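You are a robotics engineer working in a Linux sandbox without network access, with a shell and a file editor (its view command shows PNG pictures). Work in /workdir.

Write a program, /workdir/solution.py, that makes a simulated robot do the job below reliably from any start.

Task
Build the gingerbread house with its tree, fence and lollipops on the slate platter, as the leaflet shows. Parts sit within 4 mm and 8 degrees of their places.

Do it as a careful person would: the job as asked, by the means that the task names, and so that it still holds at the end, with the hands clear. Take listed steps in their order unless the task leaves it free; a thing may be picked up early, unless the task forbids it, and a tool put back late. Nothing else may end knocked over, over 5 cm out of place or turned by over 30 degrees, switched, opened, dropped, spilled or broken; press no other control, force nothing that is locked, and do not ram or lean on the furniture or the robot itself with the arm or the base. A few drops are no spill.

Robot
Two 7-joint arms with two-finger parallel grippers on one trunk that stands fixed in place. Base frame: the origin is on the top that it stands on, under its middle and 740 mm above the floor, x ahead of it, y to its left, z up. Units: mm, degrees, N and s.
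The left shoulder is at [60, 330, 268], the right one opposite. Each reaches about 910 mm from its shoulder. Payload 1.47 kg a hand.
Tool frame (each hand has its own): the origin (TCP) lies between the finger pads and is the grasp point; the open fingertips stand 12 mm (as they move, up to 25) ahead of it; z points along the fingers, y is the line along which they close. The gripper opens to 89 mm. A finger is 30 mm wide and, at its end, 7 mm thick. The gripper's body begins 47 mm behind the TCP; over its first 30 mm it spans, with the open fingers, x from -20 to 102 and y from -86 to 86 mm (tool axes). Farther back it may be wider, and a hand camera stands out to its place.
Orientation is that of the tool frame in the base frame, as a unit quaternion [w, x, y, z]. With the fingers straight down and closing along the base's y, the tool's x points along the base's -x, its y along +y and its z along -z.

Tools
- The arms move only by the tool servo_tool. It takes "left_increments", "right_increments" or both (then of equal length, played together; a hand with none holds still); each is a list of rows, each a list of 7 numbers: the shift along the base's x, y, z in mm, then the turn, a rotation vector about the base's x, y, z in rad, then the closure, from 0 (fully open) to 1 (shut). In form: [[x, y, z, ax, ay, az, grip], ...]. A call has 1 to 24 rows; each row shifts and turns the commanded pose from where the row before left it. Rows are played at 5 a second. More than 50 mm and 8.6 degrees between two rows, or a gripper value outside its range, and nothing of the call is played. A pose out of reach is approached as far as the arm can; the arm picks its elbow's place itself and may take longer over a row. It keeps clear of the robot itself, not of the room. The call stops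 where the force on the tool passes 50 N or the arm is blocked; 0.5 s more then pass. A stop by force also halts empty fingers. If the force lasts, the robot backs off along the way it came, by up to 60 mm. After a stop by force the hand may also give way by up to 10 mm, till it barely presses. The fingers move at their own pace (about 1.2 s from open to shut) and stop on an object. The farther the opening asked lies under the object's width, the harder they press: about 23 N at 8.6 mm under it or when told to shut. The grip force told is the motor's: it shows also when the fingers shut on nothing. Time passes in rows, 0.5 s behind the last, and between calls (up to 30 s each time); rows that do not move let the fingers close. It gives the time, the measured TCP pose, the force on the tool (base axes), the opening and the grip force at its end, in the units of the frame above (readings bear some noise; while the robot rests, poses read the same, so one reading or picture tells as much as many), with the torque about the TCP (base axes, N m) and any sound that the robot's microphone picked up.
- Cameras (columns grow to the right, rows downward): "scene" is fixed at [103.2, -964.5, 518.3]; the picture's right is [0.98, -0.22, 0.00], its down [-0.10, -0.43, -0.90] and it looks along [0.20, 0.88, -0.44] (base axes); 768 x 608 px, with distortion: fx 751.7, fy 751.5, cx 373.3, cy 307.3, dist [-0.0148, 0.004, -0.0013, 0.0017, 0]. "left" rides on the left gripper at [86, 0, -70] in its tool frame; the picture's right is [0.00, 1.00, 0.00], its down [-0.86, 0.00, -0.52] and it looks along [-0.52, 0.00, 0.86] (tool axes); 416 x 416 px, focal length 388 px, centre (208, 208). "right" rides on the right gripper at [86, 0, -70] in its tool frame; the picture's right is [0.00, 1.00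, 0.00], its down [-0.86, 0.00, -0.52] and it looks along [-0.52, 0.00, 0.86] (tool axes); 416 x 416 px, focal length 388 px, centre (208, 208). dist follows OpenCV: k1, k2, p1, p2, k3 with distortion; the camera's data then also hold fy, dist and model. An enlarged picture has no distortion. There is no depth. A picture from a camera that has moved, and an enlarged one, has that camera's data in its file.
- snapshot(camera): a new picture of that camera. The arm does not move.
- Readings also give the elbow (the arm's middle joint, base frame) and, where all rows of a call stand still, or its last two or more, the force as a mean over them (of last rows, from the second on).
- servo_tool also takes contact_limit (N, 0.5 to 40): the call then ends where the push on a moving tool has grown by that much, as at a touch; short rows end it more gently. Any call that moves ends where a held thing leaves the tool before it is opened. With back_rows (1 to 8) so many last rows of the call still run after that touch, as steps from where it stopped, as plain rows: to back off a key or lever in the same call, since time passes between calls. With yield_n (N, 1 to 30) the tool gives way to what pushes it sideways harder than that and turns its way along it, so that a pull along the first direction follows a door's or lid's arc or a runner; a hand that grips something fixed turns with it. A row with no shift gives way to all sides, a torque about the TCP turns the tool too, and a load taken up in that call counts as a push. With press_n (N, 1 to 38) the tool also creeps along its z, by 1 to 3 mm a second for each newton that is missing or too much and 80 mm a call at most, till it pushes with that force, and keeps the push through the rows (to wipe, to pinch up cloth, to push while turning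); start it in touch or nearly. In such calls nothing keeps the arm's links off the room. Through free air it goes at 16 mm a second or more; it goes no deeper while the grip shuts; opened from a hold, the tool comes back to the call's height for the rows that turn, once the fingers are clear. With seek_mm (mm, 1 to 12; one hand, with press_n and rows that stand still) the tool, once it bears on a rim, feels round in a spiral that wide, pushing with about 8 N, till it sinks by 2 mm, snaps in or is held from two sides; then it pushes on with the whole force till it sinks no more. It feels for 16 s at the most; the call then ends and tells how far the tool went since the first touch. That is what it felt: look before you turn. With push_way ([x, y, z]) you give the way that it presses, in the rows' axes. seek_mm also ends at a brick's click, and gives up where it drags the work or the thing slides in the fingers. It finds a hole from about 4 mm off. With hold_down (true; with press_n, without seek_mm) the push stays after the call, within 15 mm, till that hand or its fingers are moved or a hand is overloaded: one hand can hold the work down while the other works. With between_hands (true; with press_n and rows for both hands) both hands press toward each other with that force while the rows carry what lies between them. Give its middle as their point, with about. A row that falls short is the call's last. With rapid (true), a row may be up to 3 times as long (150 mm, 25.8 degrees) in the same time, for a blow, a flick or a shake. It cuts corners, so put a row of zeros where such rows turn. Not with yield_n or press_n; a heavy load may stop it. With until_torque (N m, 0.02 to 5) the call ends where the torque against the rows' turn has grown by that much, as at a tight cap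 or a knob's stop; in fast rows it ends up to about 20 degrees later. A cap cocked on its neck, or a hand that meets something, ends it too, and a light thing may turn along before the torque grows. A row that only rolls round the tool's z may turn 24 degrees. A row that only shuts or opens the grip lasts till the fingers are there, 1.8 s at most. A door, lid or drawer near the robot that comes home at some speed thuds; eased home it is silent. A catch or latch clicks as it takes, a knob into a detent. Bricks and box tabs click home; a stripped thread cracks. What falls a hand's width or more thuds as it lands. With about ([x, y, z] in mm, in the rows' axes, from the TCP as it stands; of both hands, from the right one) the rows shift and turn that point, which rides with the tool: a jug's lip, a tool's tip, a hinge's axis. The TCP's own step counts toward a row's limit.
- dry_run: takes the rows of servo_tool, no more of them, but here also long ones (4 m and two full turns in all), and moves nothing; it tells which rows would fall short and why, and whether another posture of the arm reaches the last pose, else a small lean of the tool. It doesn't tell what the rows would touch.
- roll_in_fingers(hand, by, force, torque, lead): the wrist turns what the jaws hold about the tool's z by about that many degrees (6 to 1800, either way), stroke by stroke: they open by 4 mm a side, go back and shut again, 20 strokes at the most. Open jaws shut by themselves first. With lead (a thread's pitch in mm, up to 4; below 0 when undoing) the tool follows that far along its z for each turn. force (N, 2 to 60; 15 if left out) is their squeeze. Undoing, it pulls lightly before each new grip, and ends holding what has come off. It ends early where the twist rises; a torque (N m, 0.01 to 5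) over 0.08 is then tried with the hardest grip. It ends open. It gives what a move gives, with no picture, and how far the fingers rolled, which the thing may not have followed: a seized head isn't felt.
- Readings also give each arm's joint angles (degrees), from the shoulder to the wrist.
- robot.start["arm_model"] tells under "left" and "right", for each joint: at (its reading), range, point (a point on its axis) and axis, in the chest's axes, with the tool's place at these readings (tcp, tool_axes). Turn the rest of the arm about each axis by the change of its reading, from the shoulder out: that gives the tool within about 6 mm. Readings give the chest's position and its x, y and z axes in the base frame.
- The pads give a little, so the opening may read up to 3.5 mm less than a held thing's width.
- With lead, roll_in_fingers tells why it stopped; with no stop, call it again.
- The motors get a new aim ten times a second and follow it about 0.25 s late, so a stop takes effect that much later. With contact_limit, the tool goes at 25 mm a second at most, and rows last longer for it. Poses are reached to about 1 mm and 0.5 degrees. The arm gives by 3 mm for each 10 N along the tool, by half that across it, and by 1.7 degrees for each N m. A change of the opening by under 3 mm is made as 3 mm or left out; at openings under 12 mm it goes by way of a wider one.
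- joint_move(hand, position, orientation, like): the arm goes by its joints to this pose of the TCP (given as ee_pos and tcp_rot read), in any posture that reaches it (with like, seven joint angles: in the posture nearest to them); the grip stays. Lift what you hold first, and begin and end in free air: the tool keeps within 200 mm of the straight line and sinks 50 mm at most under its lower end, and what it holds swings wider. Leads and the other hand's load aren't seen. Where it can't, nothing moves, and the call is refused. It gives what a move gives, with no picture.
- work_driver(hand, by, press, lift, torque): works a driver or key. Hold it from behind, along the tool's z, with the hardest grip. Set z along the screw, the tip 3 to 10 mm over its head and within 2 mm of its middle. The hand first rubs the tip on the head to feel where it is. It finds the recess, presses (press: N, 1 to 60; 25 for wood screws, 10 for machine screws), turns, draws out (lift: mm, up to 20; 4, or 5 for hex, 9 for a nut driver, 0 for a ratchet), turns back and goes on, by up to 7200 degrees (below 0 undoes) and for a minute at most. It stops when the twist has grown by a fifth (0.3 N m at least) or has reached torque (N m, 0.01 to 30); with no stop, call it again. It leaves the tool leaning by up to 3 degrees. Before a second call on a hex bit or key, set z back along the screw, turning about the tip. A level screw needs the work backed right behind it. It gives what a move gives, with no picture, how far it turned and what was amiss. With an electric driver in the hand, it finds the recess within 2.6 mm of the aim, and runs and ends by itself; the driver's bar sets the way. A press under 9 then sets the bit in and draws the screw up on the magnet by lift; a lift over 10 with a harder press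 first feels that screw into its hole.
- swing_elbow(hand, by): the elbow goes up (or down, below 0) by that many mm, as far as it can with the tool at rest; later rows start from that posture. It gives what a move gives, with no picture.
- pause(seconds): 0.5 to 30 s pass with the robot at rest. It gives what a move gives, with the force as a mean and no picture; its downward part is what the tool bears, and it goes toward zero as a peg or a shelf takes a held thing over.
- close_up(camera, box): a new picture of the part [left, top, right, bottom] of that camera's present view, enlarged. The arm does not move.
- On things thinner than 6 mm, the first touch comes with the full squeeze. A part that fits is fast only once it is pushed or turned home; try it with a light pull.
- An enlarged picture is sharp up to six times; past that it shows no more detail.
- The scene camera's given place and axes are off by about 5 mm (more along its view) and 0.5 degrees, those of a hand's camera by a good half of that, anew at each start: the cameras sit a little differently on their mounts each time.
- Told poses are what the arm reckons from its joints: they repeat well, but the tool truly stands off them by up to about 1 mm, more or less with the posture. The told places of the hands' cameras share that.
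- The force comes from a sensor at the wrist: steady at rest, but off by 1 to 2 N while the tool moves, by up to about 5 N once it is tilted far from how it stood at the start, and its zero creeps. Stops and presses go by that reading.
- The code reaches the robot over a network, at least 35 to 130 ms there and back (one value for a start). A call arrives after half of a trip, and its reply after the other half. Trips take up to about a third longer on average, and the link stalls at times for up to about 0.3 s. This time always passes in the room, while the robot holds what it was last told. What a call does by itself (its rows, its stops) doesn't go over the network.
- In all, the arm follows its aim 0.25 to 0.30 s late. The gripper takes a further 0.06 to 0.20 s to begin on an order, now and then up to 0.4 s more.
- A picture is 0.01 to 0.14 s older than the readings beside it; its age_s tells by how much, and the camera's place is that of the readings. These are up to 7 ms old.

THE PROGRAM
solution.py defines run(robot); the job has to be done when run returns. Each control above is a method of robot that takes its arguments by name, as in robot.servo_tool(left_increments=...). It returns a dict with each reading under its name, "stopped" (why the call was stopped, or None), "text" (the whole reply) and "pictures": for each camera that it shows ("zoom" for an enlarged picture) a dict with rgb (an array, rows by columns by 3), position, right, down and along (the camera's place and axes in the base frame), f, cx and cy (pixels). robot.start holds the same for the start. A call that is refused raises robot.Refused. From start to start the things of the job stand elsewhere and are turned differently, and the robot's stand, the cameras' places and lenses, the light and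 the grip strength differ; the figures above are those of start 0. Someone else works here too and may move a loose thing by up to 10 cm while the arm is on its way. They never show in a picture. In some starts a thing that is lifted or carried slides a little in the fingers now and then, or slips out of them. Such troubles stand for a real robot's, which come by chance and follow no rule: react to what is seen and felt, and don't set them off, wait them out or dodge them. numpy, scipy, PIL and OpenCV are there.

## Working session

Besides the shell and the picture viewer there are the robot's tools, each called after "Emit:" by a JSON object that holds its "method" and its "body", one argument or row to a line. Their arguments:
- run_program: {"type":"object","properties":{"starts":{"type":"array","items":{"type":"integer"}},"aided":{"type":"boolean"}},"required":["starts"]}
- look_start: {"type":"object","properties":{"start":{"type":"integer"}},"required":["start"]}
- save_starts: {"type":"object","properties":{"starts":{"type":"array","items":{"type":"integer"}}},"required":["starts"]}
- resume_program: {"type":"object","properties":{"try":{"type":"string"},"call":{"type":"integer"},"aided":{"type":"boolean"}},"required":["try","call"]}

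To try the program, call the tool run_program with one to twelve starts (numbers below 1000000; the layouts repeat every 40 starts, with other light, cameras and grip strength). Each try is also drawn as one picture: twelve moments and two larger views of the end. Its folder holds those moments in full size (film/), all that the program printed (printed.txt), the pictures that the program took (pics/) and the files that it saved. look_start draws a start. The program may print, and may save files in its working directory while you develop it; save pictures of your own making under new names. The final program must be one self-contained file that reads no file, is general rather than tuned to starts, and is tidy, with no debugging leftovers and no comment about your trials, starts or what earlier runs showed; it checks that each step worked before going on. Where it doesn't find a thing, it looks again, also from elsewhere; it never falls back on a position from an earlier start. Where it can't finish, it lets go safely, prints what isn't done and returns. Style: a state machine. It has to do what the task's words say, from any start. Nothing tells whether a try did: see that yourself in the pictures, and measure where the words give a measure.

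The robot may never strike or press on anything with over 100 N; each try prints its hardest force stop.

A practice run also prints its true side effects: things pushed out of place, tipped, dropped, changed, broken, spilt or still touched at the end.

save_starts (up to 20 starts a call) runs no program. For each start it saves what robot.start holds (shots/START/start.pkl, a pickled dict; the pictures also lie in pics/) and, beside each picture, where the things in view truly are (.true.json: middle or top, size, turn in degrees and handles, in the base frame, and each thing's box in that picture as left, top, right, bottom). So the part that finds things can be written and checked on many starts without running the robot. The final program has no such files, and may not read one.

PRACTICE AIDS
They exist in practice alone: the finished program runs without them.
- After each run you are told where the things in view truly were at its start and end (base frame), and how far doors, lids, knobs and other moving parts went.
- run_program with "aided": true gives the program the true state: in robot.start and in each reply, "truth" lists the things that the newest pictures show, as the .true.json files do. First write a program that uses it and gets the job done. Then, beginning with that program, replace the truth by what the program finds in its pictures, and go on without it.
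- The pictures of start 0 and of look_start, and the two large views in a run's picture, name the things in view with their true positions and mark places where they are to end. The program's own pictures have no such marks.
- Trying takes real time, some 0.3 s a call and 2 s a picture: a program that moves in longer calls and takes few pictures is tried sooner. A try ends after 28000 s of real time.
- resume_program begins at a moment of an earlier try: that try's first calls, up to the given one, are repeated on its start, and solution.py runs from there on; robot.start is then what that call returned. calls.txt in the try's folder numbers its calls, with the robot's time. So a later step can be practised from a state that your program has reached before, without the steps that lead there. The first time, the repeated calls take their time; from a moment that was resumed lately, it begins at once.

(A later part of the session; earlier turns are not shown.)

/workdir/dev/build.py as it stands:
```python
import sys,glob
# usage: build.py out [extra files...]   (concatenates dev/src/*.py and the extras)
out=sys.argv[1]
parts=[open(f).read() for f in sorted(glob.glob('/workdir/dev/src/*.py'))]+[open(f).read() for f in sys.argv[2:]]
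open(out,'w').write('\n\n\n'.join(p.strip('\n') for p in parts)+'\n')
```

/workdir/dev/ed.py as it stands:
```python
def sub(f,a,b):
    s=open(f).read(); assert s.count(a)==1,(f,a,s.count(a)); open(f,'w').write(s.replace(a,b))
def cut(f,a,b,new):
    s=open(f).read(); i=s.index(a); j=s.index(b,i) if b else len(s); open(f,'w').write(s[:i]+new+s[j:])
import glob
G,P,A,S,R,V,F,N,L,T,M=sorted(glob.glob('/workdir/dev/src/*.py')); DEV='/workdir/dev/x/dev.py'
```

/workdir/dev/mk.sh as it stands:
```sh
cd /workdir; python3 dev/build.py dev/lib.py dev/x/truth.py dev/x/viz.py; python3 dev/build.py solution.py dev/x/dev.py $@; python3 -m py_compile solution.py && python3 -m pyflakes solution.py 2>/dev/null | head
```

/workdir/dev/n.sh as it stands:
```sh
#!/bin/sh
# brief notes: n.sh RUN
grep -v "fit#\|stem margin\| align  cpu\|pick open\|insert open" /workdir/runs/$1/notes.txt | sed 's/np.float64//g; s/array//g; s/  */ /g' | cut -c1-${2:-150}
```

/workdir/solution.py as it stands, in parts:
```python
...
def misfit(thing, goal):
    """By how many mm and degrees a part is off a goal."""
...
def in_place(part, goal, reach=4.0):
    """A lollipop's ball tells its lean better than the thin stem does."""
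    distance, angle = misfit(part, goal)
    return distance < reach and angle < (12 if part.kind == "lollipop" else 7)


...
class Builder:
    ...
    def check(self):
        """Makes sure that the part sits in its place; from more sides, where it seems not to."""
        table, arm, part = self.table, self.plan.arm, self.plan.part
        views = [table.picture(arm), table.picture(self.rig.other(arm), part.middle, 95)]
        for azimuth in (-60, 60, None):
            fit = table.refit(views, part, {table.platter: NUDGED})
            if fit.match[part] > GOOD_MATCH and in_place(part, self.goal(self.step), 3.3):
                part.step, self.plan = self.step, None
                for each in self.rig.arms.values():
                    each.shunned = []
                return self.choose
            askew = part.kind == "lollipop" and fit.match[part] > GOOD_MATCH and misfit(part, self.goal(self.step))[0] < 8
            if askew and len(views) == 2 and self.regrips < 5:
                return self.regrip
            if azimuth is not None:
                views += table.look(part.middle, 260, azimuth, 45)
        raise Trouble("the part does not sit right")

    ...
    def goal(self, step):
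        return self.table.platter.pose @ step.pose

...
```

```bash
cd /workdir/dev; grep -n "def in_place" -B22 -A14 src/*.py; cat x/dev.py
```

```text
src/09_plan.py-96-    return grasps(thing) + found
src/09_plan.py-97-
src/09_plan.py-98-
src/09_plan.py-99-def likenesses(kind):
src/09_plan.py-100-    """The turns that leave a part as it is."""
src/09_plan.py-101-    if kind == "roof":
src/09_plan.py-102-        return [np.eye(4), turn(Y, 180)]
src/09_plan.py-103-    if kind == "candy stick":
src/09_plan.py-104-        return [turn(Z, roll) @ turn(X, flip) for roll in (0, -25, 25) for flip in (0, 180)]
src/09_plan.py-105-    return [turn(Z, a) for a in range(0, 360, 20 if kind == "lollipop" else 180)]
src/09_plan.py-106-
src/09_plan.py-107-
src/09_plan.py-108-def misfit(thing, goal):
src/09_plan.py-109-    """By how many mm and degrees a part is off a goal."""
src/09_plan.py-110-    if thing.kind == "lollipop":
src/09_plan.py-111-        return gap(thing.pose, goal)[0], angle_between(thing.pose[:3, 2], goal[:3, 2])
src/09_plan.py-112-    distance = np.linalg.norm(thing.middle - Thing(thing.kind, goal).middle)
src/09_plan.py-113-    if thing.kind == "candy stick":
src/09_plan.py-114-        return distance, min(angle_between(thing.pose[:3, 2], s * goal[:3, 2]) for s in (-1, 1))
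src/09_plan.py-115-    return distance, min(gap(thing.pose, goal @ likeness)[1] for likeness in likenesses(thing.kind))
src/09_plan.py-116-
src/09_plan.py-117-
src/09_plan.py:118:def in_place(part, goal, reach=4.0):
src/09_plan.py-119-    """A lollipop's ball tells its lean better than the thin stem does."""
src/09_plan.py-120-    distance, angle = misfit(part, goal)
src/09_plan.py-121-    return distance < reach and angle < (12 if part.kind == "lollipop" else 7)
src/09_plan.py-122-
src/09_plan.py-123-
src/09_plan.py-124-# ----------------------------------------------------------------------------- plans
src/09_plan.py-125-
src/09_plan.py-126-MEETING_SPOTS = np.array(list(itertools.product((200, 260, 330, 400), (-240, -160, -80, 0, 80), (80, 120, 180))), float)
src/09_plan.py-127-
src/09_plan.py-128-
src/09_plan.py-129-class Landing:
src/09_plan.py-130-    """A pose on a base (or on the table) to which a part is let down from a height."""
src/09_plan.py-131-
src/09_plan.py-132-    def __init__(self, kind, pose, height, base=None, cost=0.0):
import pickle, time, sys
class Rec:
    def __init__(s,robot): s._r=robot; s.start=robot.start; s.Refused=robot.Refused; s.calls=[]; s.last=None; s.time=0
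    def __getattr__(s,n):
        f=getattr(s._r,n)
        def g(**a):
            try: r=f(**a)
            except s.Refused as e: s.calls.append((n,a,str(e))); note('REFUSED',n,str(e)[:150]); raise
            s.calls.append((n,a,{k:v for k,v in r.items() if k not in('pictures','truth')})); s.last=r; s.time=r.get('time',s.time)
            if r.get('stopped') and 'contact_limit' not in a: note('STOPPED',n,r['stopped'][:150])
            return r
        return g
LOG=[]; FITS=[]; NOTES=[]; B=None
def note(*a): NOTES.append('%4d %4.0f '%(len(B.rig.robot.calls),B.rig.robot.time)+' '.join(str(x) for x in a))
_print=print
def print(*a,**k): note('PRINT',*a); _print(*a,**k)
np.set_printoptions(precision=1,suppress=True,linewidth=200)
_picture=Table.picture
def picture(s,arm,*a,**k):
    v=_picture(s,arm,*a,**k); r=s.rig.robot.last; A=s.rig.arms
    v.i=len(LOG)
    LOG.append(dict(name=B.state+' '+(B.step.name if B.step else ''),side=arm.side,picture=next(iter(r['pictures'].values())),truth=r.get('truth'),call=len(s.rig.robot.calls),
        tools={k:a.tool for k,a in A.items()},joints={k:a.joints for k,a in A.items()},openings={k:a.opening for k,a in A.items()},corr={k:a.correction for k,a in A.items()},cast={k:a.cast for k,a in A.items()},
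        clutter=s.clutter,things=[(t.kind,t.pose.copy(),t.step and t.step.name) for t in s.things],held={k:(None if a.held is None else s.things.index(a.held),a.grip) for k,a in A.items()}))
    return v
Table.picture=picture
_fit=Fit.__init__
def fit_init(s,views,doubts,things,*a,**k):
    before=[t.pose for t in doubts]; _fit(s,views,doubts,things,*a,**k)
    fn=sys._getframe(1).f_code.co_name
    if fn in('settle','best_fit','find_fallen'): s.before=before; return
    logfit(s,before)
def logfit(s,before,tag=''):
    views,doubts=s.views,s.doubts
    FITS.append(dict(state=B.state,views=[v.i for v in views],poses=[v.pose for v in views],things=[(t.kind,t.pose.copy()) for t in s.things],n=len(doubts),before=before,match=list(s.match.values())))
    out=[]
    for t,b in zip(doubts,before):
        ax=doubts[t].axes
        out.append('%s m%.2f/%d %s %s'%(t.kind[:7],s.match[t],s.seen[t],(t.middle-Thing(t.kind,b).middle)@ax,np.degrees(rotation_vector(b,t.pose))@ax) if t.kind!='platter' else 'P m%.2f/%d %s'%(s.match[t],s.seen[t],(t.pose-b)[:2,3]))
    note('   fit#%d'%(len(FITS)-1),[v.i for v in views][-4:],' | '.join(out),tag)
Fit.__init__=fit_init
_bf=best_fit
def best_fit(views,doubts,things,part,guesses):
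    before=[t.pose for t in doubts]; f=_bf(views,doubts,things,part,guesses)
    if B.state not in('search','inspect','survey') or f.seen[part]>40 and (f.match[part]<0.5 or B.state=='inspect'): logfit(f,before,'misfit %.1f %.1f'%misfit(part,B.goal(part.step)) if part.step else '')
    return f
_as=aim_stem
def aim_stem(views,l,ways,things,*a):
    b=l.pose[:3,2].copy(); r=_as(views,l,ways,things,*a)
    if len(ways)<900: note('   stem margin %.1f turned %.1f'%(r,angle_between(b,l.pose[:3,2])))
    return r
_ff=find_fallen
def find_fallen(views,kind,known,region):
    t0=time.process_time(); p=_ff(views,kind,known,region)
    FITS.append(dict(state='fallen',kind=kind,region=region,views=[v.i for v in views],poses=[v.pose for v in views],things=[(t.kind,t.pose.copy()) for t in ([p] if p else [])+known],n=int(p is not None)))
    note('   fallen#%d'%(len(FITS)-1),kind,p and (p.middle,p.pose[:3,1],p.pose[:3,2]),'cpu %.0f'%(time.process_time()-t0)); return p
def wrap(name):
    f=getattr(Builder,name)
    def g(s):
        s.state=name; t0=time.process_time(); plan=s.plan
        if name in('approach',): note('==',s.step.name,s.plan.arm.side,'cost %.1f'%s.plan.cost,'width %.0f'%s.plan.grasp.width,'HANDOVER' if s.plan.then else '' if s.plan.landing.ghost.base else 'RELAY')
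        try: return f(s)
        finally:
            x=''
            if s.plan and name in('pick','hand_over','insert'): a=s.plan.arm; x='open %.1f squeeze %.1f'%(a.opening,a.squeeze)
            if plan and name in('insert','check'): x+=' misfit %.1f %.1f'%misfit(plan.part,plan.landing.ghost.pose)
            if plan and name=='check' and plan.part.kind=='lollipop': x+=' TRUE tilt %s'%[t['tilt'] for t in LOG[-1]['truth'] or [] if 'lolli' in t['name']]
            dt=time.process_time()-t0
            if x or dt>8: note(name,x,'cpu %.0f'%dt)
    g.__name__=name
    setattr(Builder,name,g)
for n in [n for n,f in vars(Builder).items() if callable(f) and f.__code__.co_argcount==1 and n not in('run','measure','undone','review','plan_step','candidates')]: wrap(n)
_carry=Rig.carry; _move=Rig.move; DROPS=globals().get('DROPS',{})
def carry(s,arm,posture,things):
    t0=time.process_time(); s.route=None; s.carrying=True
    try: _carry(s,arm,posture,things)
    finally: s.carrying=False
    if s.route is None: note('   HIGH CARRY')
def move(s,arm,tools,*a,**k):
    if getattr(s,'carrying',0):
        s.route=tools; sp=arm.held.model.spheres()
        f=[lowest(place_spheres(t@arm.grip,sp)) for t in tools]
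        share=DROPS.pop(B.step.name,None)
        if share is not None:
            n=int(share*len(tools))+1; _move(s,arm,tools[:n],*a,**k); note('   INJECTED DROP at',arm.held.middle,'fall %.0f'%f[n-1]); s.jaws(arm,arm.opening+10)
        _move(s,arm,tools,*a,**k)
        note('   low carry n %d fall mean %.0f max %.0f astray %.0f'%(len(tools),np.mean(f),max(f),arm.astray(B.plan.place_posture)))
    else: _move(s,arm,tools,*a,**k)
Rig.carry=carry; Rig.move=move
def restore_builder(B,l):
    T=B.table; T.things=[Thing(k,p) for k,p,s in l['things']]; T.unseen=[]
    T.clutter=l.get('clutter',np.zeros((0,3)))
    for t,(k,p,s) in zip(T.things,l['things']):
        t.step=next((x for x in STEPS if x.name==s),None)
        if t.step: t.ride(T.platter)
        elif k in KIT:
            for rk in PACKING:
                if k in PACKING[rk] and T.of(rk) and np.linalg.norm((p-T.of(rk)[0].pose)[:2,3])<65 and p[2,2]>0.9 and abs(p[2,3]-8)<2: t.ride(T.of(rk)[0])
    for s,a in B.rig.arms.items():
        a.correction,a.calibrated=l['corr'][s],True; a.cast=l['cast'][s] if 'cast' in l else old_cast(B,s); a.closure=1-a.opening/89
        if l['held'][s][0] is not None:
            a.held,a.grip=T.things[l['held'][s][0]],l['held'][s][1]; a.held.ride(None); a.held.pose=a.tool@a.grip; a.closure=1-(a.opening-1.3)/89
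    for a in B.rig.arms.values(): a.floor=66
    B.step=next((x for x in STEPS if l['name'].endswith(x.name)),None)
def old_cast(B,side):
    vs=[View(l['picture'],B.rig.arms[side],B.rig.arms.values()) for l in B.D['log'][:6] if l['side']==side]
    return colour_cast(vs)
def truth(name):
    return [t for t in B.rig.robot.last.get('truth') or [] if name in t['name']]
def run(robot):
    global B
    if 'RESUME' in globals():
        D=pickle.load(open('/workdir/runs/%s/log.pkl'%RESUME[0],'rb')); robot.start={**D['start'],**robot.start}
    robot=Rec(robot); B=Builder(robot); B.state=''
    if 'RESUME' in globals(): B.D=D; restore_builder(B,D['log'][RESUME[1]])
    try: experiment(B) if 'experiment' in globals() else B.run()
    finally:
        open('notes.txt','w').write('\n'.join(NOTES)+'\n')
        pickle.dump(dict(start=robot.start,log=LOG,fits=FITS,calls=robot.calls),open('log.pkl','wb'))
_review=Builder.review
def review(s):
    _review(s); tr=[l for l in LOG[-8:] if l['truth']]
    seen={}
    for l in tr:
        for t in l['truth']:
            if 'centre' in t and any(w in t['name'] for w in ('wall','gable','roof','stick','tree','fence','lolli')) and 'holder' not in t['name']: seen[(t['name'],tuple(np.round(np.array(t['centre'])/3)))]=t
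    for t in seen.values():
        d=min([np.linalg.norm(p.middle-t['centre']) for p in s.table.things if p.kind in KIT and p.kind.split()[-1][:4] in t['name']] or [999])
        if d>(9 if 'roof' in t['name'] or 'lolli' in t['name'] else 4): note('   TRUTH off %.0f'%d,t['name'],t['centre'],'tilt',t.get('tilt'))
Builder.review=review
```

```bash
cd /workdir/dev; cp -r src src_bak5; python3 - <<'E'
from ed import *
sub(L,'''def in_place(part, goal, reach=4.0):
    """A lollipop's ball tells its lean better than the thin stem does."""
    distance, angle = misfit(part, goal)
    return distance < reach and angle < (12 if part.kind == "lollipop" else 7)
''','''def in_place(part, goal, strict=False):
    """A lollipop is judged by its ball, which tells its lean better than the thin stem does."""
    distance, angle = misfit(part, goal)
    reach, lean = (4.6, 12) if part.kind == "lollipop" else (4.0, 7)
    return distance < (3.3 if strict else reach) and angle < lean
''')
sub(M,'in_place(part, self.goal(self.step), 3.3)','in_place(part, self.goal(self.step), strict=True)')
E
sh mk.sh; head -c 300 ../solution.py; grep -c RESUME ../solution.py; tail -5 ../solution.py
```

```text
"""Builds the gingerbread house, tree, fence and lollipops on the slate platter.

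Every thing has a solid model. The models are fitted to the hand cameras' pictures to learn
where things are, and they keep the arms clear of those things. A state machine takes the
parts in the leaflet's order: find, 3
            if 'centre' in t and any(w in t['name'] for w in ('wall','gable','roof','stick','tree','fence','lolli')) and 'holder' not in t['name']: seen[(t['name'],tuple(np.round(np.array(t['centre'])/3)))]=t
    for t in seen.values():
        d=min([np.linalg.norm(p.middle-t['centre']) for p in s.table.things if p.kind in KIT and p.kind.split()[-1][:4] in t['name']] or [999])
        if d>(9 if 'roof' in t['name'] or 'lolli' in t['name'] else 4): note('   TRUTH off %.0f'%d,t['name'],t['centre'],'tilt',t.get('tilt'))
Builder.review=review
```

Emit:
{"method": "run_program", "body": {
  "starts": [2,19,3,6,8,10]
}}

```text
start 2: the program ran to its end; ended at 1037 s after 614 calls; force stops 0; side effects: none; picture: runs/039_start2/film.png
truly, at the start (base frame, mm): slate platter middle [310.0, -47.0, 12.0], turned -91.0 degrees; gingerbread side wall middle [284.0, 198.0, 36.0], turned -90.0 degrees; gingerbread side wall middle [322.0, 198.0, 36.0], turned -90.0 degrees; gingerbread door gable middle [360.0, 198.0, 52.0], turned -90.0 degrees; gingerbread back gable middle [398.0, 199.0, 52.0], turned -90.0 degrees; gingerbread roof panel middle [178.0, 203.0, 11.0], turned 142.0 degrees; gingerbread roof panel middle [136.0, -223.0, 11.0], turned 92.0 degrees; striped candy stick middle [147.0, -97.0, 12.0], turned -11.0 degrees; forked tree biscuit middle [346.0, -286.0, 37.0], turned -94.0 degrees; pointed tree biscuit middle [384.0, -289.0, 45.0], turned -94.0 degrees; fence biscuit middle [308.0, -283.0, 26.0], turned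 -94.0 degrees; orange lollipop middle [135.0, 46.0, 6.0], turned -77.0 degrees; orange lollipop middle [423.0, -70.0, 6.0], turned 12.0 degrees; gingerbread leaflet middle [580.0, 20.0, 133.0], turned -92.0 degrees; wall biscuit holder middle [341.0, 198.0, 9.0], turned -90.0 degrees; garden biscuit holder middle [327.0, -285.0, 12.0], turned -94.0 degrees
truly, at the end (base frame, mm): slate platter middle [310.0, -47.0, 12.0], turned -91.0 degrees; gingerbread side wall middle [328.0, -39.0, 40.0], turned 179.0 degrees; gingerbread side wall middle [330.0, 33.0, 40.0], turned 179.0 degrees; gingerbread door gable middle [293.0, -2.0, 56.0], turned -91.0 degrees; gingerbread back gable middle [365.0, -3.0, 56.0], turned -91.0 degrees; gingerbread roof panel middle [330.0, 29.0, 90.0], turned 89.0 degrees; gingerbread roof panel middle [328.0, -34.0, 90.0], turned 89.0 degrees; striped candy stick middle [329.0, -3.0, 107.0], turned -91.0 degrees; forked tree biscuit middle [343.0, -126.0, 41.0], turned -92.0 degrees; pointed tree biscuit middle [343.0, -127.0, 49.0], turned 178.0 degrees; fence biscuit middle [257.0, -121.0, 30.0], turned -91.0 degrees; orange lollipop middle [246.0, -43.0, 38.0], turned 101.0 degrees; orange lollipop middle [246.0, 40.0, 38.0], turned 136.0 degrees; green biscuit cutter middle [330.0, 380.0, 16.0], turned 25.0 degrees; wooden lid middle [445.0, 440.0, 18.0], turned -90.0 degrees; orange biscuit cutter middle [245.0, 320.0, 16.0], turned -21.0 degrees
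left roof: the part has left the fingers
pointed tree: the part has left the fingers
The house is built.

start 19: the program ran to its end; ended at 1502 s after 710 calls; force stops 0; side effects: none; picture: runs/039_start19/film.png
truly, at the start (base frame, mm): slate platter middle [341.0, -68.0, 12.0], turned -96.0 degrees; gingerbread side wall middle [318.0, 168.0, 36.0], turned -90.0 degrees; gingerbread side wall middle [356.0, 168.0, 36.0], turned -90.0 degrees; gingerbread door gable middle [394.0, 168.0, 52.0], turned -90.0 degrees; gingerbread back gable middle [432.0, 168.0, 52.0], turned -90.0 degrees; gingerbread roof panel middle [111.0, 178.0, 11.0], turned 45.0 degrees; gingerbread roof panel middle [177.0, -301.0, 11.0], turned 154.0 degrees; striped candy stick middle [167.0, -41.0, 12.0], turned -34.0 degrees; forked tree biscuit middle [445.0, -302.0, 37.0], turned -105.0 degrees; pointed tree biscuit middle [482.0, -311.0, 45.0], turned -105.0 degrees; fence biscuit middle [409.0, -292.0, 26.0], turned -105.0 degrees; orange lollipop middle [380.0, -319.0, 15.0], turned 169.0 degrees; orange lollipop middle [177.0, -176.0, 6.0], turned 32.0 degrees; gingerbread leaflet middle [575.0, 56.0, 133.0], turned -94.0 degrees; garden biscuit holder middle [427.0, -297.0, 12.0], turned -105.0 degrees; wall biscuit holder middle [375.0, 168.0, 9.0], turned -90.0 degrees
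truly, at the end (base frame, mm): slate platter middle [341.0, -68.0, 12.0], turned -96.0 degrees; gingerbread side wall middle [360.0, -61.0, 40.0], turned 173.0 degrees; gingerbread side wall middle [368.0, 10.0, 40.0], turned 173.0 degrees; gingerbread door gable middle [329.0, -21.0, 56.0], turned -96.0 degrees; gingerbread back gable middle [400.0, -29.0, 56.0], turned -97.0 degrees; gingerbread roof panel middle [367.0, 7.0, 90.0], turned -96.0 degrees; gingerbread roof panel middle [360.0, -56.0, 90.0], turned 84.0 degrees; striped candy stick middle [363.0, -25.0, 107.0], turned 84.0 degrees; forked tree biscuit middle [366.0, -149.0, 41.0], turned -97.0 degrees; pointed tree biscuit middle [366.0, -148.0, 49.0], turned 175.0 degrees; fence biscuit middle [280.0, -136.0, 30.0], turned -96.0 degrees; orange lollipop middle [360.0, -324.0, 14.0], turned 138.0 degrees; orange lollipop middle [285.0, 23.0, 38.0], turned 35.0 degrees; green biscuit cutter middle [330.0, 380.0, 16.0], turned 25.0 degrees; wooden lid middle [445.0, 440.0, 18.0], turned -90.0 degrees; orange biscuit cutter middle [245.0, 320.0, 16.0], turned -21.0 degrees
right roof: the part has left the fingers
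right roof: the part has left the fingers
right roof: no part is in sight and in reach
right lollipop: no part is in sight and in reach
right lollipop: no part is in sight and in reach
right lollipop: the part had to be nudged
right lollipop: the part had to be nudged
right lollipop: the part had to be nudged
right lollipop: the part had to be nudged
right lollipop: the part had to be nudged
right lollipop: the part had to be nudged
right lollipop: the part had to be nudged
right lollipop: the part had to be nudged
Not done: right lollipop.

start 3: the program ran to its end; ended at 789 s after 479 calls; force stops 0; side effects: none; picture: runs/039_start3/film.png
truly, at the start (base frame, mm): slate platter middle [404.0, -117.0, 12.0], turned -99.0 degrees; gingerbread side wall middle [357.0, 139.0, 36.0], turned -89.0 degrees; gingerbread side wall middle [395.0, 140.0, 36.0], turned -89.0 degrees; gingerbread door gable middle [433.0, 141.0, 52.0], turned -89.0 degrees; gingerbread back gable middle [471.0, 141.0, 52.0], turned -89.0 degrees; gingerbread roof panel middle [238.0, 152.0, 11.0], turned 73.0 degrees; gingerbread roof panel middle [201.0, -239.0, 11.0], turned 148.0 degrees; striped candy stick middle [233.0, 3.0, 12.0], turned -8.0 degrees; forked tree biscuit middle [384.0, -375.0, 37.0], turned -83.0 degrees; pointed tree biscuit middle [422.0, -371.0, 45.0], turned -83.0 degrees; fence biscuit middle [346.0, -380.0, 26.0], turned -83.0 degrees; orange lollipop middle [111.0, -98.0, 6.0], turned 51.0 degrees; orange lollipop middle [238.0, -361.0, 6.0], turned -64.0 degrees; gingerbread leaflet middle [626.0, -97.0, 133.0], turned -89.0 degrees; garden biscuit holder middle [365.0, -377.0, 12.0], turned -83.0 degrees; wall biscuit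 holder middle [414.0, 140.0, 9.0], turned -89.0 degrees
truly, at the end (base frame, mm): slate platter middle [404.0, -117.0, 12.0], turned -99.0 degrees; gingerbread side wall middle [422.0, -111.0, 40.0], turned 171.0 degrees; gingerbread side wall middle [434.0, -40.0, 40.0], turned 171.0 degrees; gingerbread door gable middle [393.0, -70.0, 56.0], turned -99.0 degrees; gingerbread back gable middle [463.0, -81.0, 56.0], turned -99.0 degrees; gingerbread roof panel middle [434.0, -44.0, 90.0], turned 81.0 degrees; gingerbread roof panel middle [423.0, -107.0, 90.0], turned -99.0 degrees; striped candy stick middle [429.0, -76.0, 107.0], turned 81.0 degrees; forked tree biscuit middle [426.0, -200.0, 41.0], turned -99.0 degrees; pointed tree biscuit middle [426.0, -200.0, 49.0], turned 171.0 degrees; fence biscuit middle [341.0, -182.0, 30.0], turned -98.0 degrees; orange lollipop middle [354.0, -25.0, 38.0], turned 131.0 degrees; orange lollipop middle [238.0, -361.0, 6.0], turned -64.0 degrees; stick rest middle [232.0, 3.0, 6.0], turned -98.0 degrees; wall biscuit holder middle [413.0, 140.0, 9.0], turned -89.0 degrees; orange biscuit cutter middle [295.0, 270.0, 16.0], turned -21.0 degrees
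fence: the part did not go home
fence: the part did not go home
right lollipop: no free way for the left arm
right lollipop: no free way for the right arm
right lollipop: no free way for the right arm
right lollipop: no free way for the right arm
right lollipop: no free way for the right arm
right lollipop: no free way for the right arm
right lollipop: no free way for the right arm
right lollipop: no free way for the right arm
right lollipop: no free way for the right arm
right lollipop: no free way for the right arm
right lollipop: no free way for the right arm
right lollipop: no free way for the right arm
right lollipop: no free way for the right arm
right lollipop: no free way for the right arm
leaving: no free way for the right arm
leaving: no free way for the left arm
Not done: right lollipop.

start 6: the program ran to its end; ended at 988 s after 563 calls; force stops 0; side effects: none; picture: runs/039_start6/film.png
truly, at the start (base frame, mm): slate platter middle [368.0, -122.0, 12.0], turned -88.0 degrees; gingerbread side wall middle [373.0, 154.0, 36.0], turned -121.0 degrees; gingerbread side wall middle [406.0, 134.0, 36.0], turned -121.0 degrees; gingerbread door gable middle [438.0, 114.0, 52.0], turned -121.0 degrees; gingerbread back gable middle [471.0, 94.0, 52.0], turned -121.0 degrees; gingerbread roof panel middle [113.0, 11.0, 11.0], turned 29.0 degrees; gingerbread roof panel middle [79.0, -170.0, 11.0], turned -176.0 degrees; striped candy stick middle [212.0, -138.0, 12.0], turned 26.0 degrees; forked tree biscuit middle [392.0, -363.0, 37.0], turned -106.0 degrees; pointed tree biscuit middle [429.0, -373.0, 45.0], turned -106.0 degrees; fence biscuit middle [356.0, -352.0, 26.0], turned -106.0 degrees; orange lollipop middle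 [482.0, 4.0, 6.0], turned 96.0 degrees; orange lollipop middle [223.0, -384.0, 6.0], turned 78.0 degrees; gingerbread leaflet middle [644.0, -147.0, 133.0], turned -91.0 degrees; wall biscuit holder middle [422.0, 124.0, 9.0], turned -121.0 degrees; garden biscuit holder middle [374.0, -357.0, 12.0], turned -106.0 degrees
truly, at the end (base frame, mm): slate platter middle [368.0, -122.0, 12.0], turned -88.0 degrees; gingerbread side wall middle [385.0, -112.0, 40.0], turned -178.0 degrees; gingerbread side wall middle [382.0, -40.0, 40.0], turned -178.0 degrees; gingerbread door gable middle [348.0, -77.0, 56.0], turned -88.0 degrees; gingerbread back gable middle [419.0, -75.0, 56.0], turned -88.0 degrees; gingerbread roof panel middle [383.0, -44.0, 90.0], turned -88.0 degrees; gingerbread roof panel middle [385.0, -107.0, 90.0], turned -88.0 degrees; striped candy stick middle [384.0, -76.0, 107.0], turned 92.0 degrees; forked tree biscuit middle [406.0, -198.0, 41.0], turned -88.0 degrees; pointed tree biscuit middle [406.0, -197.0, 49.0], turned 1.0 degrees; fence biscuit middle [319.0, -198.0, 30.0], turned 93.0 degrees; orange lollipop middle [303.0, -120.0, 38.0], turned 81.0 degrees; orange lollipop middle [302.0, -38.0, 38.0], turned 43.0 degrees; green biscuit cutter middle [380.0, 330.0, 16.0], turned 25.0 degrees; wooden lid middle [495.0, 390.0, 18.0], turned -90.0 degrees; garden biscuit holder middle [375.0, -358.0, 12.0], turned -105.0 degrees
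fence: the part has left the fingers
right lollipop: the part has left the fingers
The house is built.

start 8: the program ran to its end; ended at 832 s after 500 calls; force stops 0; side effects: none; picture: runs/039_start8/film.png
truly, at the start (base frame, mm): slate platter middle [336.0, -62.0, 12.0], turned -101.0 degrees; gingerbread side wall middle [300.0, 163.0, 36.0], turned -79.0 degrees; gingerbread side wall middle [337.0, 170.0, 36.0], turned -79.0 degrees; gingerbread door gable middle [374.0, 178.0, 52.0], turned -79.0 degrees; gingerbread back gable middle [412.0, 185.0, 52.0], turned -79.0 degrees; gingerbread roof panel middle [165.0, 100.0, 11.0], turned -175.0 degrees; striped candy stick middle [195.0, -89.0, 12.0], turned 7.0 degrees; forked tree biscuit middle [374.0, -282.0, 37.0], turned -90.0 degrees; pointed tree biscuit middle [412.0, -282.0, 45.0], turned -90.0 degrees; fence biscuit middle [336.0, -282.0, 26.0], turned -90.0 degrees; orange lollipop middle [178.0, -307.0, 6.0], turned 103.0 degrees; orange lollipop middle [499.0, -357.0, 6.0], turned 121.0 degrees; gingerbread leaflet middle [559.0, -51.0, 133.0], turned -89.0 degrees; garden biscuit holder middle [355.0, -282.0, 12.0], turned -90.0 degrees; wall biscuit holder middle [356.0, 174.0, 9.0], turned -79.0 degrees
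truly, at the end (base frame, mm): slate platter middle [336.0, -62.0, 12.0], turned -101.0 degrees; gingerbread side wall middle [355.0, -57.0, 40.0], turned 169.0 degrees; gingerbread side wall middle [368.0, 14.0, 40.0], turned 169.0 degrees; gingerbread door gable middle [327.0, -15.0, 56.0], turned -101.0 degrees; gingerbread back gable middle [397.0, -28.0, 56.0], turned -101.0 degrees; gingerbread roof panel middle [368.0, 9.0, 90.0], turned 79.0 degrees; gingerbread roof panel middle [356.0, -53.0, 90.0], turned -101.0 degrees; striped candy stick middle [362.0, -22.0, 107.0], turned 79.0 degrees; forked tree biscuit middle [356.0, -145.0, 41.0], turned -101.0 degrees; pointed tree biscuit middle [355.0, -145.0, 49.0], turned 169.0 degrees; fence biscuit middle [271.0, -125.0, 30.0], turned -101.0 degrees; orange lollipop middle [290.0, 32.0, 38.0], turned 127.0 degrees; orange lollipop middle [275.0, -43.0, 38.0], turned 67.0 degrees; green biscuit cutter middle [330.0, 380.0, 16.0], turned 25.0 degrees; wooden lid middle [445.0, 440.0, 18.0], turned -90.0 degrees; orange biscuit cutter middle [245.0, 320.0, 16.0], turned -21.0 degrees
The house is built.

start 10: the program ran to its end; ended at 926 s after 507 calls; force stops 0; side effects: none; picture: runs/039_start10/film.png
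truly, at the start (base frame, mm): slate platter middle [415.0, -314.0, 12.0], turned -96.0 degrees; gingerbread side wall middle [383.0, -75.0, 36.0], turned -89.0 degrees; gingerbread side wall middle [421.0, -74.0, 36.0], turned -89.0 degrees; gingerbread door gable middle [459.0, -74.0, 52.0], turned -89.0 degrees; gingerbread back gable middle [497.0, -73.0, 52.0], turned -89.0 degrees; gingerbread roof panel middle [282.0, -70.0, 11.0], turned -177.0 degrees; gingerbread roof panel middle [76.0, -531.0, 11.0], turned -15.0 degrees; striped candy stick middle [214.0, -252.0, 12.0], turned 5.0 degrees; forked tree biscuit middle [453.0, -534.0, 37.0], turned -93.0 degrees; pointed tree biscuit middle [491.0, -536.0, 45.0], turned -93.0 degrees; fence biscuit middle [415.0, -532.0, 26.0], turned -93.0 degrees; orange lollipop middle [266.0, -199.0, 6.0], turned 139.0 degrees; orange lollipop middle [241.0, -366.0, 6.0], turned 13.0 degrees; wall biscuit holder middle [440.0, -74.0, 9.0], turned -89.0 degrees; garden biscuit holder middle [434.0, -533.0, 12.0], turned -93.0 degrees; green biscuit cutter middle [380.0, 130.0, 16.0], turned 25.0 degrees
truly, at the end (base frame, mm): slate platter middle [415.0, -314.0, 12.0], turned -96.0 degrees; gingerbread side wall middle [434.0, -307.0, 40.0], turned -6.0 degrees; gingerbread side wall middle [443.0, -236.0, 40.0], turned 175.0 degrees; gingerbread door gable middle [459.0, -74.0, 52.0], turned -89.0 degrees; gingerbread back gable middle [152.0, -85.0, 44.0], turned -180.0 degrees; gingerbread roof panel middle [282.0, -70.0, 11.0], turned -177.0 degrees; gingerbread roof panel middle [76.0, -531.0, 11.0], turned -15.0 degrees; striped candy stick middle [214.0, -252.0, 12.0], turned 5.0 degrees; forked tree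 biscuit middle [453.0, -534.0, 37.0], turned -93.0 degrees; pointed tree biscuit middle [491.0, -536.0, 45.0], turned -93.0 degrees; fence biscuit middle [415.0, -532.0, 26.0], turned -93.0 degrees; orange lollipop middle [266.0, -199.0, 6.0], turned 139.0 degrees; orange lollipop middle [241.0, -366.0, 6.0], turned 13.0 degrees; teal biscuit cutter middle [390.0, 400.0, 16.0], turned 48.0 degrees; stoneware crock middle [360.0, 265.0, 22.0], turned -90.0 degrees; white biscuit cutter middle [485.0, 335.0, 16.0], turned 71.0 degrees
left wall: the part has left the fingers
back gable: the part did not go home
back gable: the part did not go home
back gable: the part did not go home
back gable: the part did not go home
back gable: the part did not go home
back gable: the part did not go home
back gable: the part did not go home
back gable: the part did not go home
back gable: the part did not go home
back gable: the part did not go home
Not done: back gable, door gable, left roof, right roof, candy stick, forked tree, pointed tree, fence, left lollipop, right lollipop.
```

```bash
cd /workdir/dev; sh n.sh 039_start10 170 | head -90
```

```text
 49 116 survey cpu 44
 49 116 == right wall right cost 0.4 width 6 
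 59 153 low carry n 16 fall mean 42 max 42 astray 4
 80 177 check misfit 0.7 0.8 cpu 0
 80 177 == left wall left cost 1.8 width 6 
 91 197 STOPPED servo_tool stopped in row 14 (left hand): the held thing left the tool; the commanded pose is now the measured one
 91 197 PRINT left wall: the part has left the fingers
 109 228 fallen#10 wall (([ 404.9, -215.9, 24.2]), ([0.1, 0.2, 1. ]), ([-0.2, 1. , -0.2])) cpu 1
 109 228 choose cpu 13
 109 228 == left wall right cost 2.1 width 56 HANDOVER
 122 267 low carry n 25 fall mean 39 max 46 astray 18
 131 280 STOPPED servo_tool stopped in row 1 (right hand): the held thing left the tool; the commanded pose is now the measured one
 133 282 hand_over open 4.8 squeeze 25.8 cpu 1
 137 292 low carry n 24 fall mean 32 max 46 astray 3
 158 322 check misfit 0.7 0.4 cpu 0
 158 322 == back gable right cost 0.3 width 6 
 170 344 low carry n 17 fall mean 56 max 91 astray 6
 187 367 PRINT back gable: the part did not go home
 206 408 low carry n 23 fall mean 85 max 91 astray 19
 223 431 PRINT back gable: the part did not go home
 237 451 low carry n 5 fall mean 91 max 91 astray 15
 254 474 PRINT back gable: the part did not go home
 270 519 low carry n 43 fall mean 67 max 92 astray 29
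 287 542 PRINT back gable: the part did not go home
 304 575 low carry n 8 fall mean 88 max 90 astray 28
 321 596 PRINT back gable: the part did not go home
 336 618 low carry n 6 fall mean 90 max 91 astray 22
 353 640 PRINT back gable: the part did not go home
 367 673 low carry n 8 fall mean 74 max 90 astray 10
 384 696 PRINT back gable: the part did not go home
 402 736 low carry n 24 fall mean 83 max 91 astray 24
 419 759 PRINT back gable: the part did not go home
 433 785 low carry n 12 fall mean 61 max 90 astray 28
 450 809 PRINT back gable: the part did not go home
 465 849 low carry n 23 fall mean 72 max 91 astray 35
 482 872 PRINT back gable: the part did not go home
 501 915 low carry n 26 fall mean 48 max 89 astray 48
 507 926 PRINT Not done: back gable, door gable, left roof, right roof, candy stick, forked tree, pointed tree, fence, left lollipop, right lollipop.
```

View /workdir/runs/039_start10/film.png

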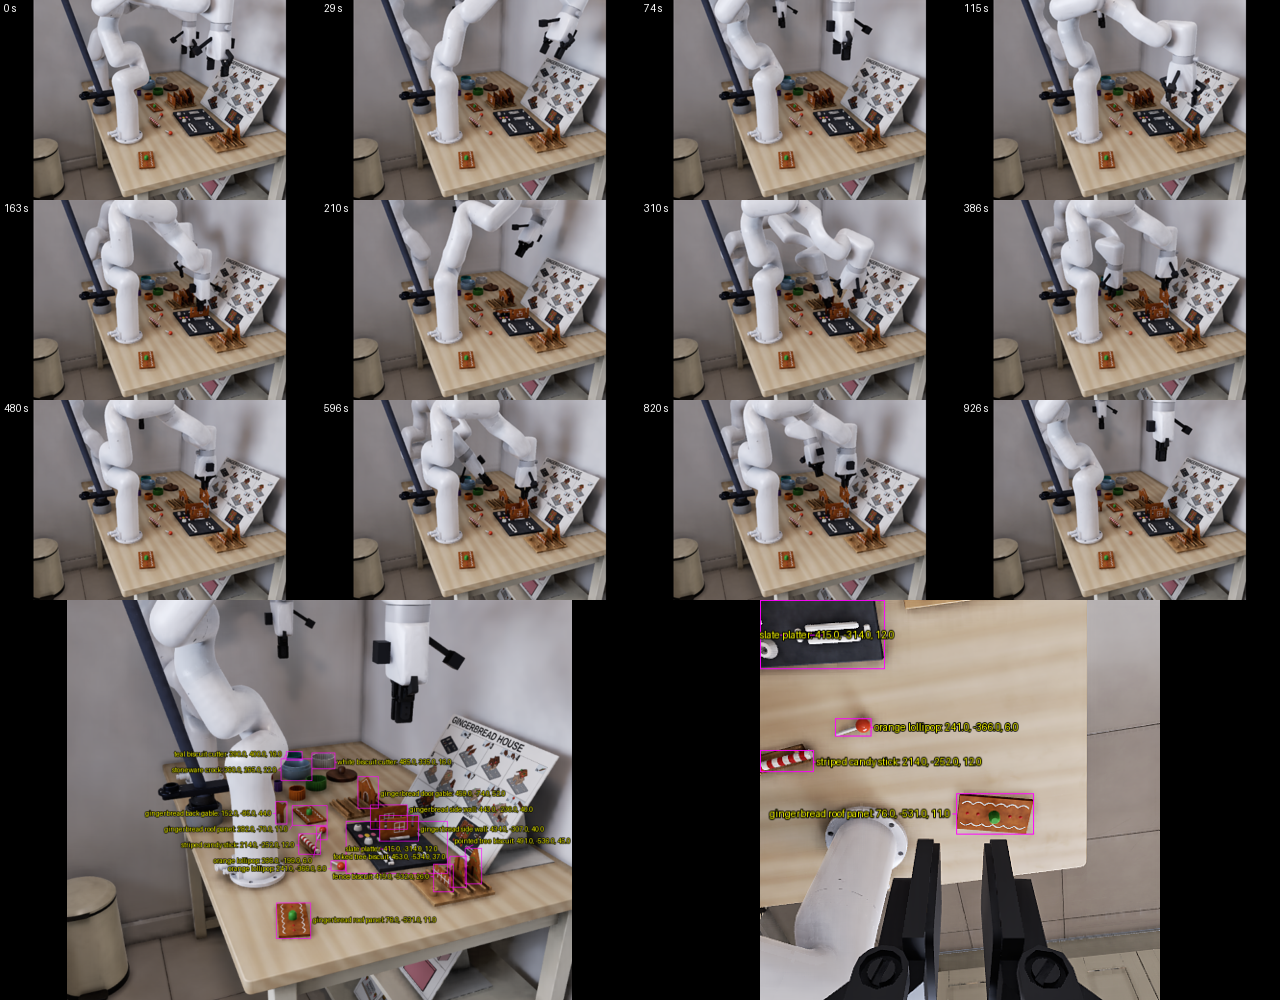

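```bash
cd /workdir/dev; sed 's/np.float64//g; s/array//g; s/  */ /g' ../runs/039_start10/notes.txt | awk '$1>=137 && $1<=260' | cut -c1-190; cat t16.py; python3 t16.py 039_start10 176 190 right
```

```text
 137 292 low carry n 24 fall mean 32 max 46 astray 3
 142 298 fit#13 [31, 32] P m0.95/395 [0.2 1. ] | wall m0.63/233 [ 0.9 -0.4 0.4] [0.2 0.1 0.4] 
 147 305 fit#14 [33, 34] P m0.97/351 [0. 0.1] | wall m0.63/234 [ 0.2 -0. -0.2] [-0.2 0.2 -0.1] 
 152 313 fit#15 [35, 36] P m0.94/355 [-0. 0.] | wall m0.57/175 [-0.2 0.1 -0.2] [-0. -0.3 -0.2] 
 152 313 insert open 4.8 squeeze 27.2 misfit 0.7 0.7 cpu 2
 158 322 fit#16 [37, 38] P m0.95/410 [-0.2 0. ] | wall m0.61/318 [-0.2 0. -0. ] [ 0.2 -0.2 -0.4] 
 158 322 check misfit 0.7 0.4 cpu 0
 158 322 == back gable right cost 0.3 width 6 
 164 332 fit#17 [39] back ga m0.94/232 [-0.6 -0.7 -0. ] [-0.2 -0.5 0.2] 
 167 338 pick open 5.6 squeeze 7.0 cpu 0
 170 344 low carry n 17 fall mean 56 max 91 astray 6
 176 351 fit#18 [40, 41] P m0.95/405 [-0.8 -0. ] | back ga m0.87/256 [-0.8 -0.5 -0. ] [ 0.8 -0.2 0.2] 
 181 356 fit#19 [42, 43] P m0.80/407 [-0.2 0. ] | back ga m0.82/232 [0.2 0. 0.1] [0. 0. 0.1] 
 187 367 fit#20 [44, 45] P m0.92/365 [ 0. -0.1] | back ga m0.83/171 [-0.2 0.3 0.1] [-0. -0.4 -0.1] 
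 187 367 insert open 5.6 squeeze 6.5 misfit 26.1 0.5 cpu 0
 187 367 PRINT back gable: the part did not go home
 201 392 fit#21 [46, 47, 48] P m0.88/1515 [ 1.7 -0.4] 
 201 392 fit#22 [46, 47, 48] wall ra m0.96/264 [-0.2 1.3 -0. ] [ 0. 0. -0.] 
 201 392 fit#23 [46, 47, 48] garden m0.93/158 [-0. 0.4 -0. ] [ 0. -0. -0.1] 
 206 408 low carry n 23 fall mean 85 max 91 astray 19
 212 415 fit#24 [49, 50] P m0.92/520 [-1.1 0.4] | back ga m0.77/283 [1.4 0.6 3.3] [-0.1 0.1 -0.4] 
 217 420 fit#25 [51, 52] P m0.91/522 [0. 0.1] | back ga m0.85/262 [ 0.2 -0.2 -0. ] [0. 0.1 0.1] 
 223 431 fit#26 [53, 54] P m0.90/507 [-0.1 0.1] | back ga m0.74/224 [0.5 0.1 0.2] [-0.1 0.6 0.1] 
 223 431 insert open 5.6 squeeze 6.1 misfit 26.4 0.7 cpu 0
 223 431 PRINT back gable: the part did not go home
 233 444 fit#27 [55, 56] P m0.94/1057 [ 1.2 -0.4] 
 233 444 fit#28 [55, 56] wall ra m0.93/189 [-0.3 1.1 -0. ] [0. 0. 0.1] 
 233 444 fit#29 [55, 56] garden m0.96/103 [-0.2 0.7 -0. ] [-0. -0. -0.1] 
 237 451 low carry n 5 fall mean 91 max 91 astray 15
 243 458 fit#30 [57, 58] P m0.93/505 [-1.1 0.3] | back ga m0.85/266 [-0.4 -0.1 -0.2] [0.1 0. 0. ] 
 248 463 fit#31 [59, 60] P m0.93/507 [0. 0.] | back ga m0.81/287 [-0. 0.1 0.3] [-0.1 -0. -0. ] 
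 254 474 fit#32 [61, 62] P m0.95/475 [-0.1 0.1] | back ga m0.78/235 [ 0.8 -0. -0.1] [-0. 1. -0.] 
 254 474 insert open 5.6 squeeze 7.3 misfit 25.8 0.9 cpu 0
 254 474 PRINT back gable: the part did not go home
from lib import *
import pickle,sys
np.set_printoptions(precision=1,suppress=True,linewidth=200)
D=pickle.load(open('/workdir/runs/%s/log.pkl'%sys.argv[1],'rb'))
a,b=int(sys.argv[2]),int(sys.argv[3])
for i in range(a,b):
    n,arg,r=D['calls'][i]
    if isinstance(r,str): print(i,n,r); continue
    side=arg.get('hand') or ('left' if 'left_increments' in arg else 'right' if 'right_increments' in arg else arg.get('camera') or sys.argv[4])
    w,x,y,z=r.get(side+'_tcp_rot',[1,0,0,0]); R=Rotation.from_quat([x,y,z,w]).as_matrix()
    print(i,n,side,r.get('time'),r.get(side+'_ee_pos'),'z',np.round(R[:,2],2).tolist(),'y',np.round(R[:,1],2).tolist(),'F',r.get(side+'_contact_force'),r.get(side+'_width'),r.get(side+'_finger_force'),r.get('stopped'),[l for l in r.get('text','').split('\n') if 'sound' in l.lower() or 'heard' in l.lower()])
for l in D['log']:
    if a-8<=l['call']<=b+3:
        print(l['call'],l['name'],[(t['name'],t.get('middle') or t.get('top'),t.get('tilt')) for t in l['truth'] or [] if 'lolli' in t['name']],[(p[:3,3],p[:3,2]*100) for k,p,s in l['things'] if k=='lollipop'])
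176 servo_tool right 352.7 [473.3, -276.5, 164.0] z [-0.01, -0.01, -1.0] y [-0.99, 0.11, 0.01] F [0.4, 0.4, -0.6] 5.6 6.2 None []
177 pause right 354.2 [473.3, -276.5, 163.8] z [-0.01, -0.01, -1.0] y [-0.99, 0.11, 0.01] F [0.5, 0.3, -0.6] 5.6 7.0 None []
178 snapshot right None None z [0.0, 0.0, 1.0] y [0.0, 1.0, 0.0] F None None None None []
179 pause right 355.7 [473.3, -276.5, 163.8] z [-0.01, -0.01, -1.0] y [-0.99, 0.11, 0.01] F [0.5, 0.4, -0.6] 5.6 7.7 None []
180 close_up left None None z [0.0, 0.0, 1.0] y [0.0, 1.0, 0.0] F None None None None []
181 servo_tool right 361.4 [473.5, -276.3, 133.0] z [-0.01, -0.0, -1.0] y [-0.99, 0.1, 0.01] F [0.5, 0.3, -0.7] 5.6 6.7 None []
182 servo_tool right 363.8 [474.6, -276.5, 126.5] z [-0.01, -0.0, -1.0] y [-0.99, 0.1, 0.01] F [0.0, 0.0, 0.8] 5.6 6.7 stopped in row 9 (right hand): the force on the tool changed by as much as was asked; the commanded pose now lies on the row's line, as far along as the tool got []
183 pause right 365.2 [474.6, -276.5, 126.8] z [-0.01, -0.0, -1.0] y [-0.99, 0.1, 0.01] F [0.6, 0.3, 0.7] 5.6 7.3 None []
184 snapshot right None None z [0.0, 0.0, 1.0] y [0.0, 1.0, 0.0] F None None None None []
185 pause right 366.7 [474.6, -276.5, 126.8] z [-0.01, -0.0, -1.0] y [-0.99, 0.1, 0.01] F [0.5, 0.2, 0.7] 5.6 6.5 None []
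186 close_up left None None z [0.0, 0.0, 1.0] y [0.0, 1.0, 0.0] F None None None None []
187 servo_tool right 368.6 [473.6, -275.8, 176.2] z [-0.01, -0.0, -1.0] y [-0.99, 0.1, 0.01] F [0.4, 0.1, -0.9] 5.6 6.7 None []
188 joint_move left 371.1 [495.8, 156.0, 324.1] z [0.33, 0.27, -0.9] y [-0.94, 0.13, -0.31] F [0.5, -0.1, -0.5] 14.0 0.1 None []
189 joint_move left 372.8 [360.1, 379.5, 400.6] z [0.0, -0.0, -1.0] y [-0.17, -0.99, -0.0] F [0.9, -0.1, -0.1] 14.0 0.0 None []
172 align back gable [] [(array([ 276.5, -185.9,    9.3]), array([65.7, 73.9, 15.1])), (array([ 243.7, -381.7,    9.5]), array([ 20.6, -96.4,  16.9]))]
176 align back gable [] [(array([ 276.5, -185.9,    9.3]), array([65.7, 73.9, 15.1])), (array([ 243.7, -381.7,    9.5]), array([ 20.6, -96.4,  16.9]))]
179 align back gable [] [(array([ 276.5, -185.9,    9.3]), array([65.7, 73.9, 15.1])), (array([ 243.7, -381.7,    9.5]), array([ 20.6, -96.4,  16.9]))]
181 align back gable [] [(array([ 276.5, -185.9,    9.3]), array([65.7, 73.9, 15.1])), (array([ 243.7, -381.7,    9.5]), array([ 20.6, -96.4,  16.9]))]
185 insert back gable [] [(array([ 276.5, -185.9,    9.3]), array([65.7, 73.9, 15.1])), (array([ 243.7, -381.7,    9.5]), array([ 20.6, -96.4,  16.9]))]
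187 insert back gable [] [(array([ 276.5, -185.9,    9.3]), array([65.7, 73.9, 15.1])), (array([ 243.7, -381.7,    9.5]), array([ 20.6, -96.4,  16.9]))]
193 search back gable [] [(array([ 276.5, -185.9,    9.3]), array([65.7, 73.9, 15.1])), (array([ 243.7, -381.7,    9.5]), array([ 20.6, -96.4,  16.9]))]
```

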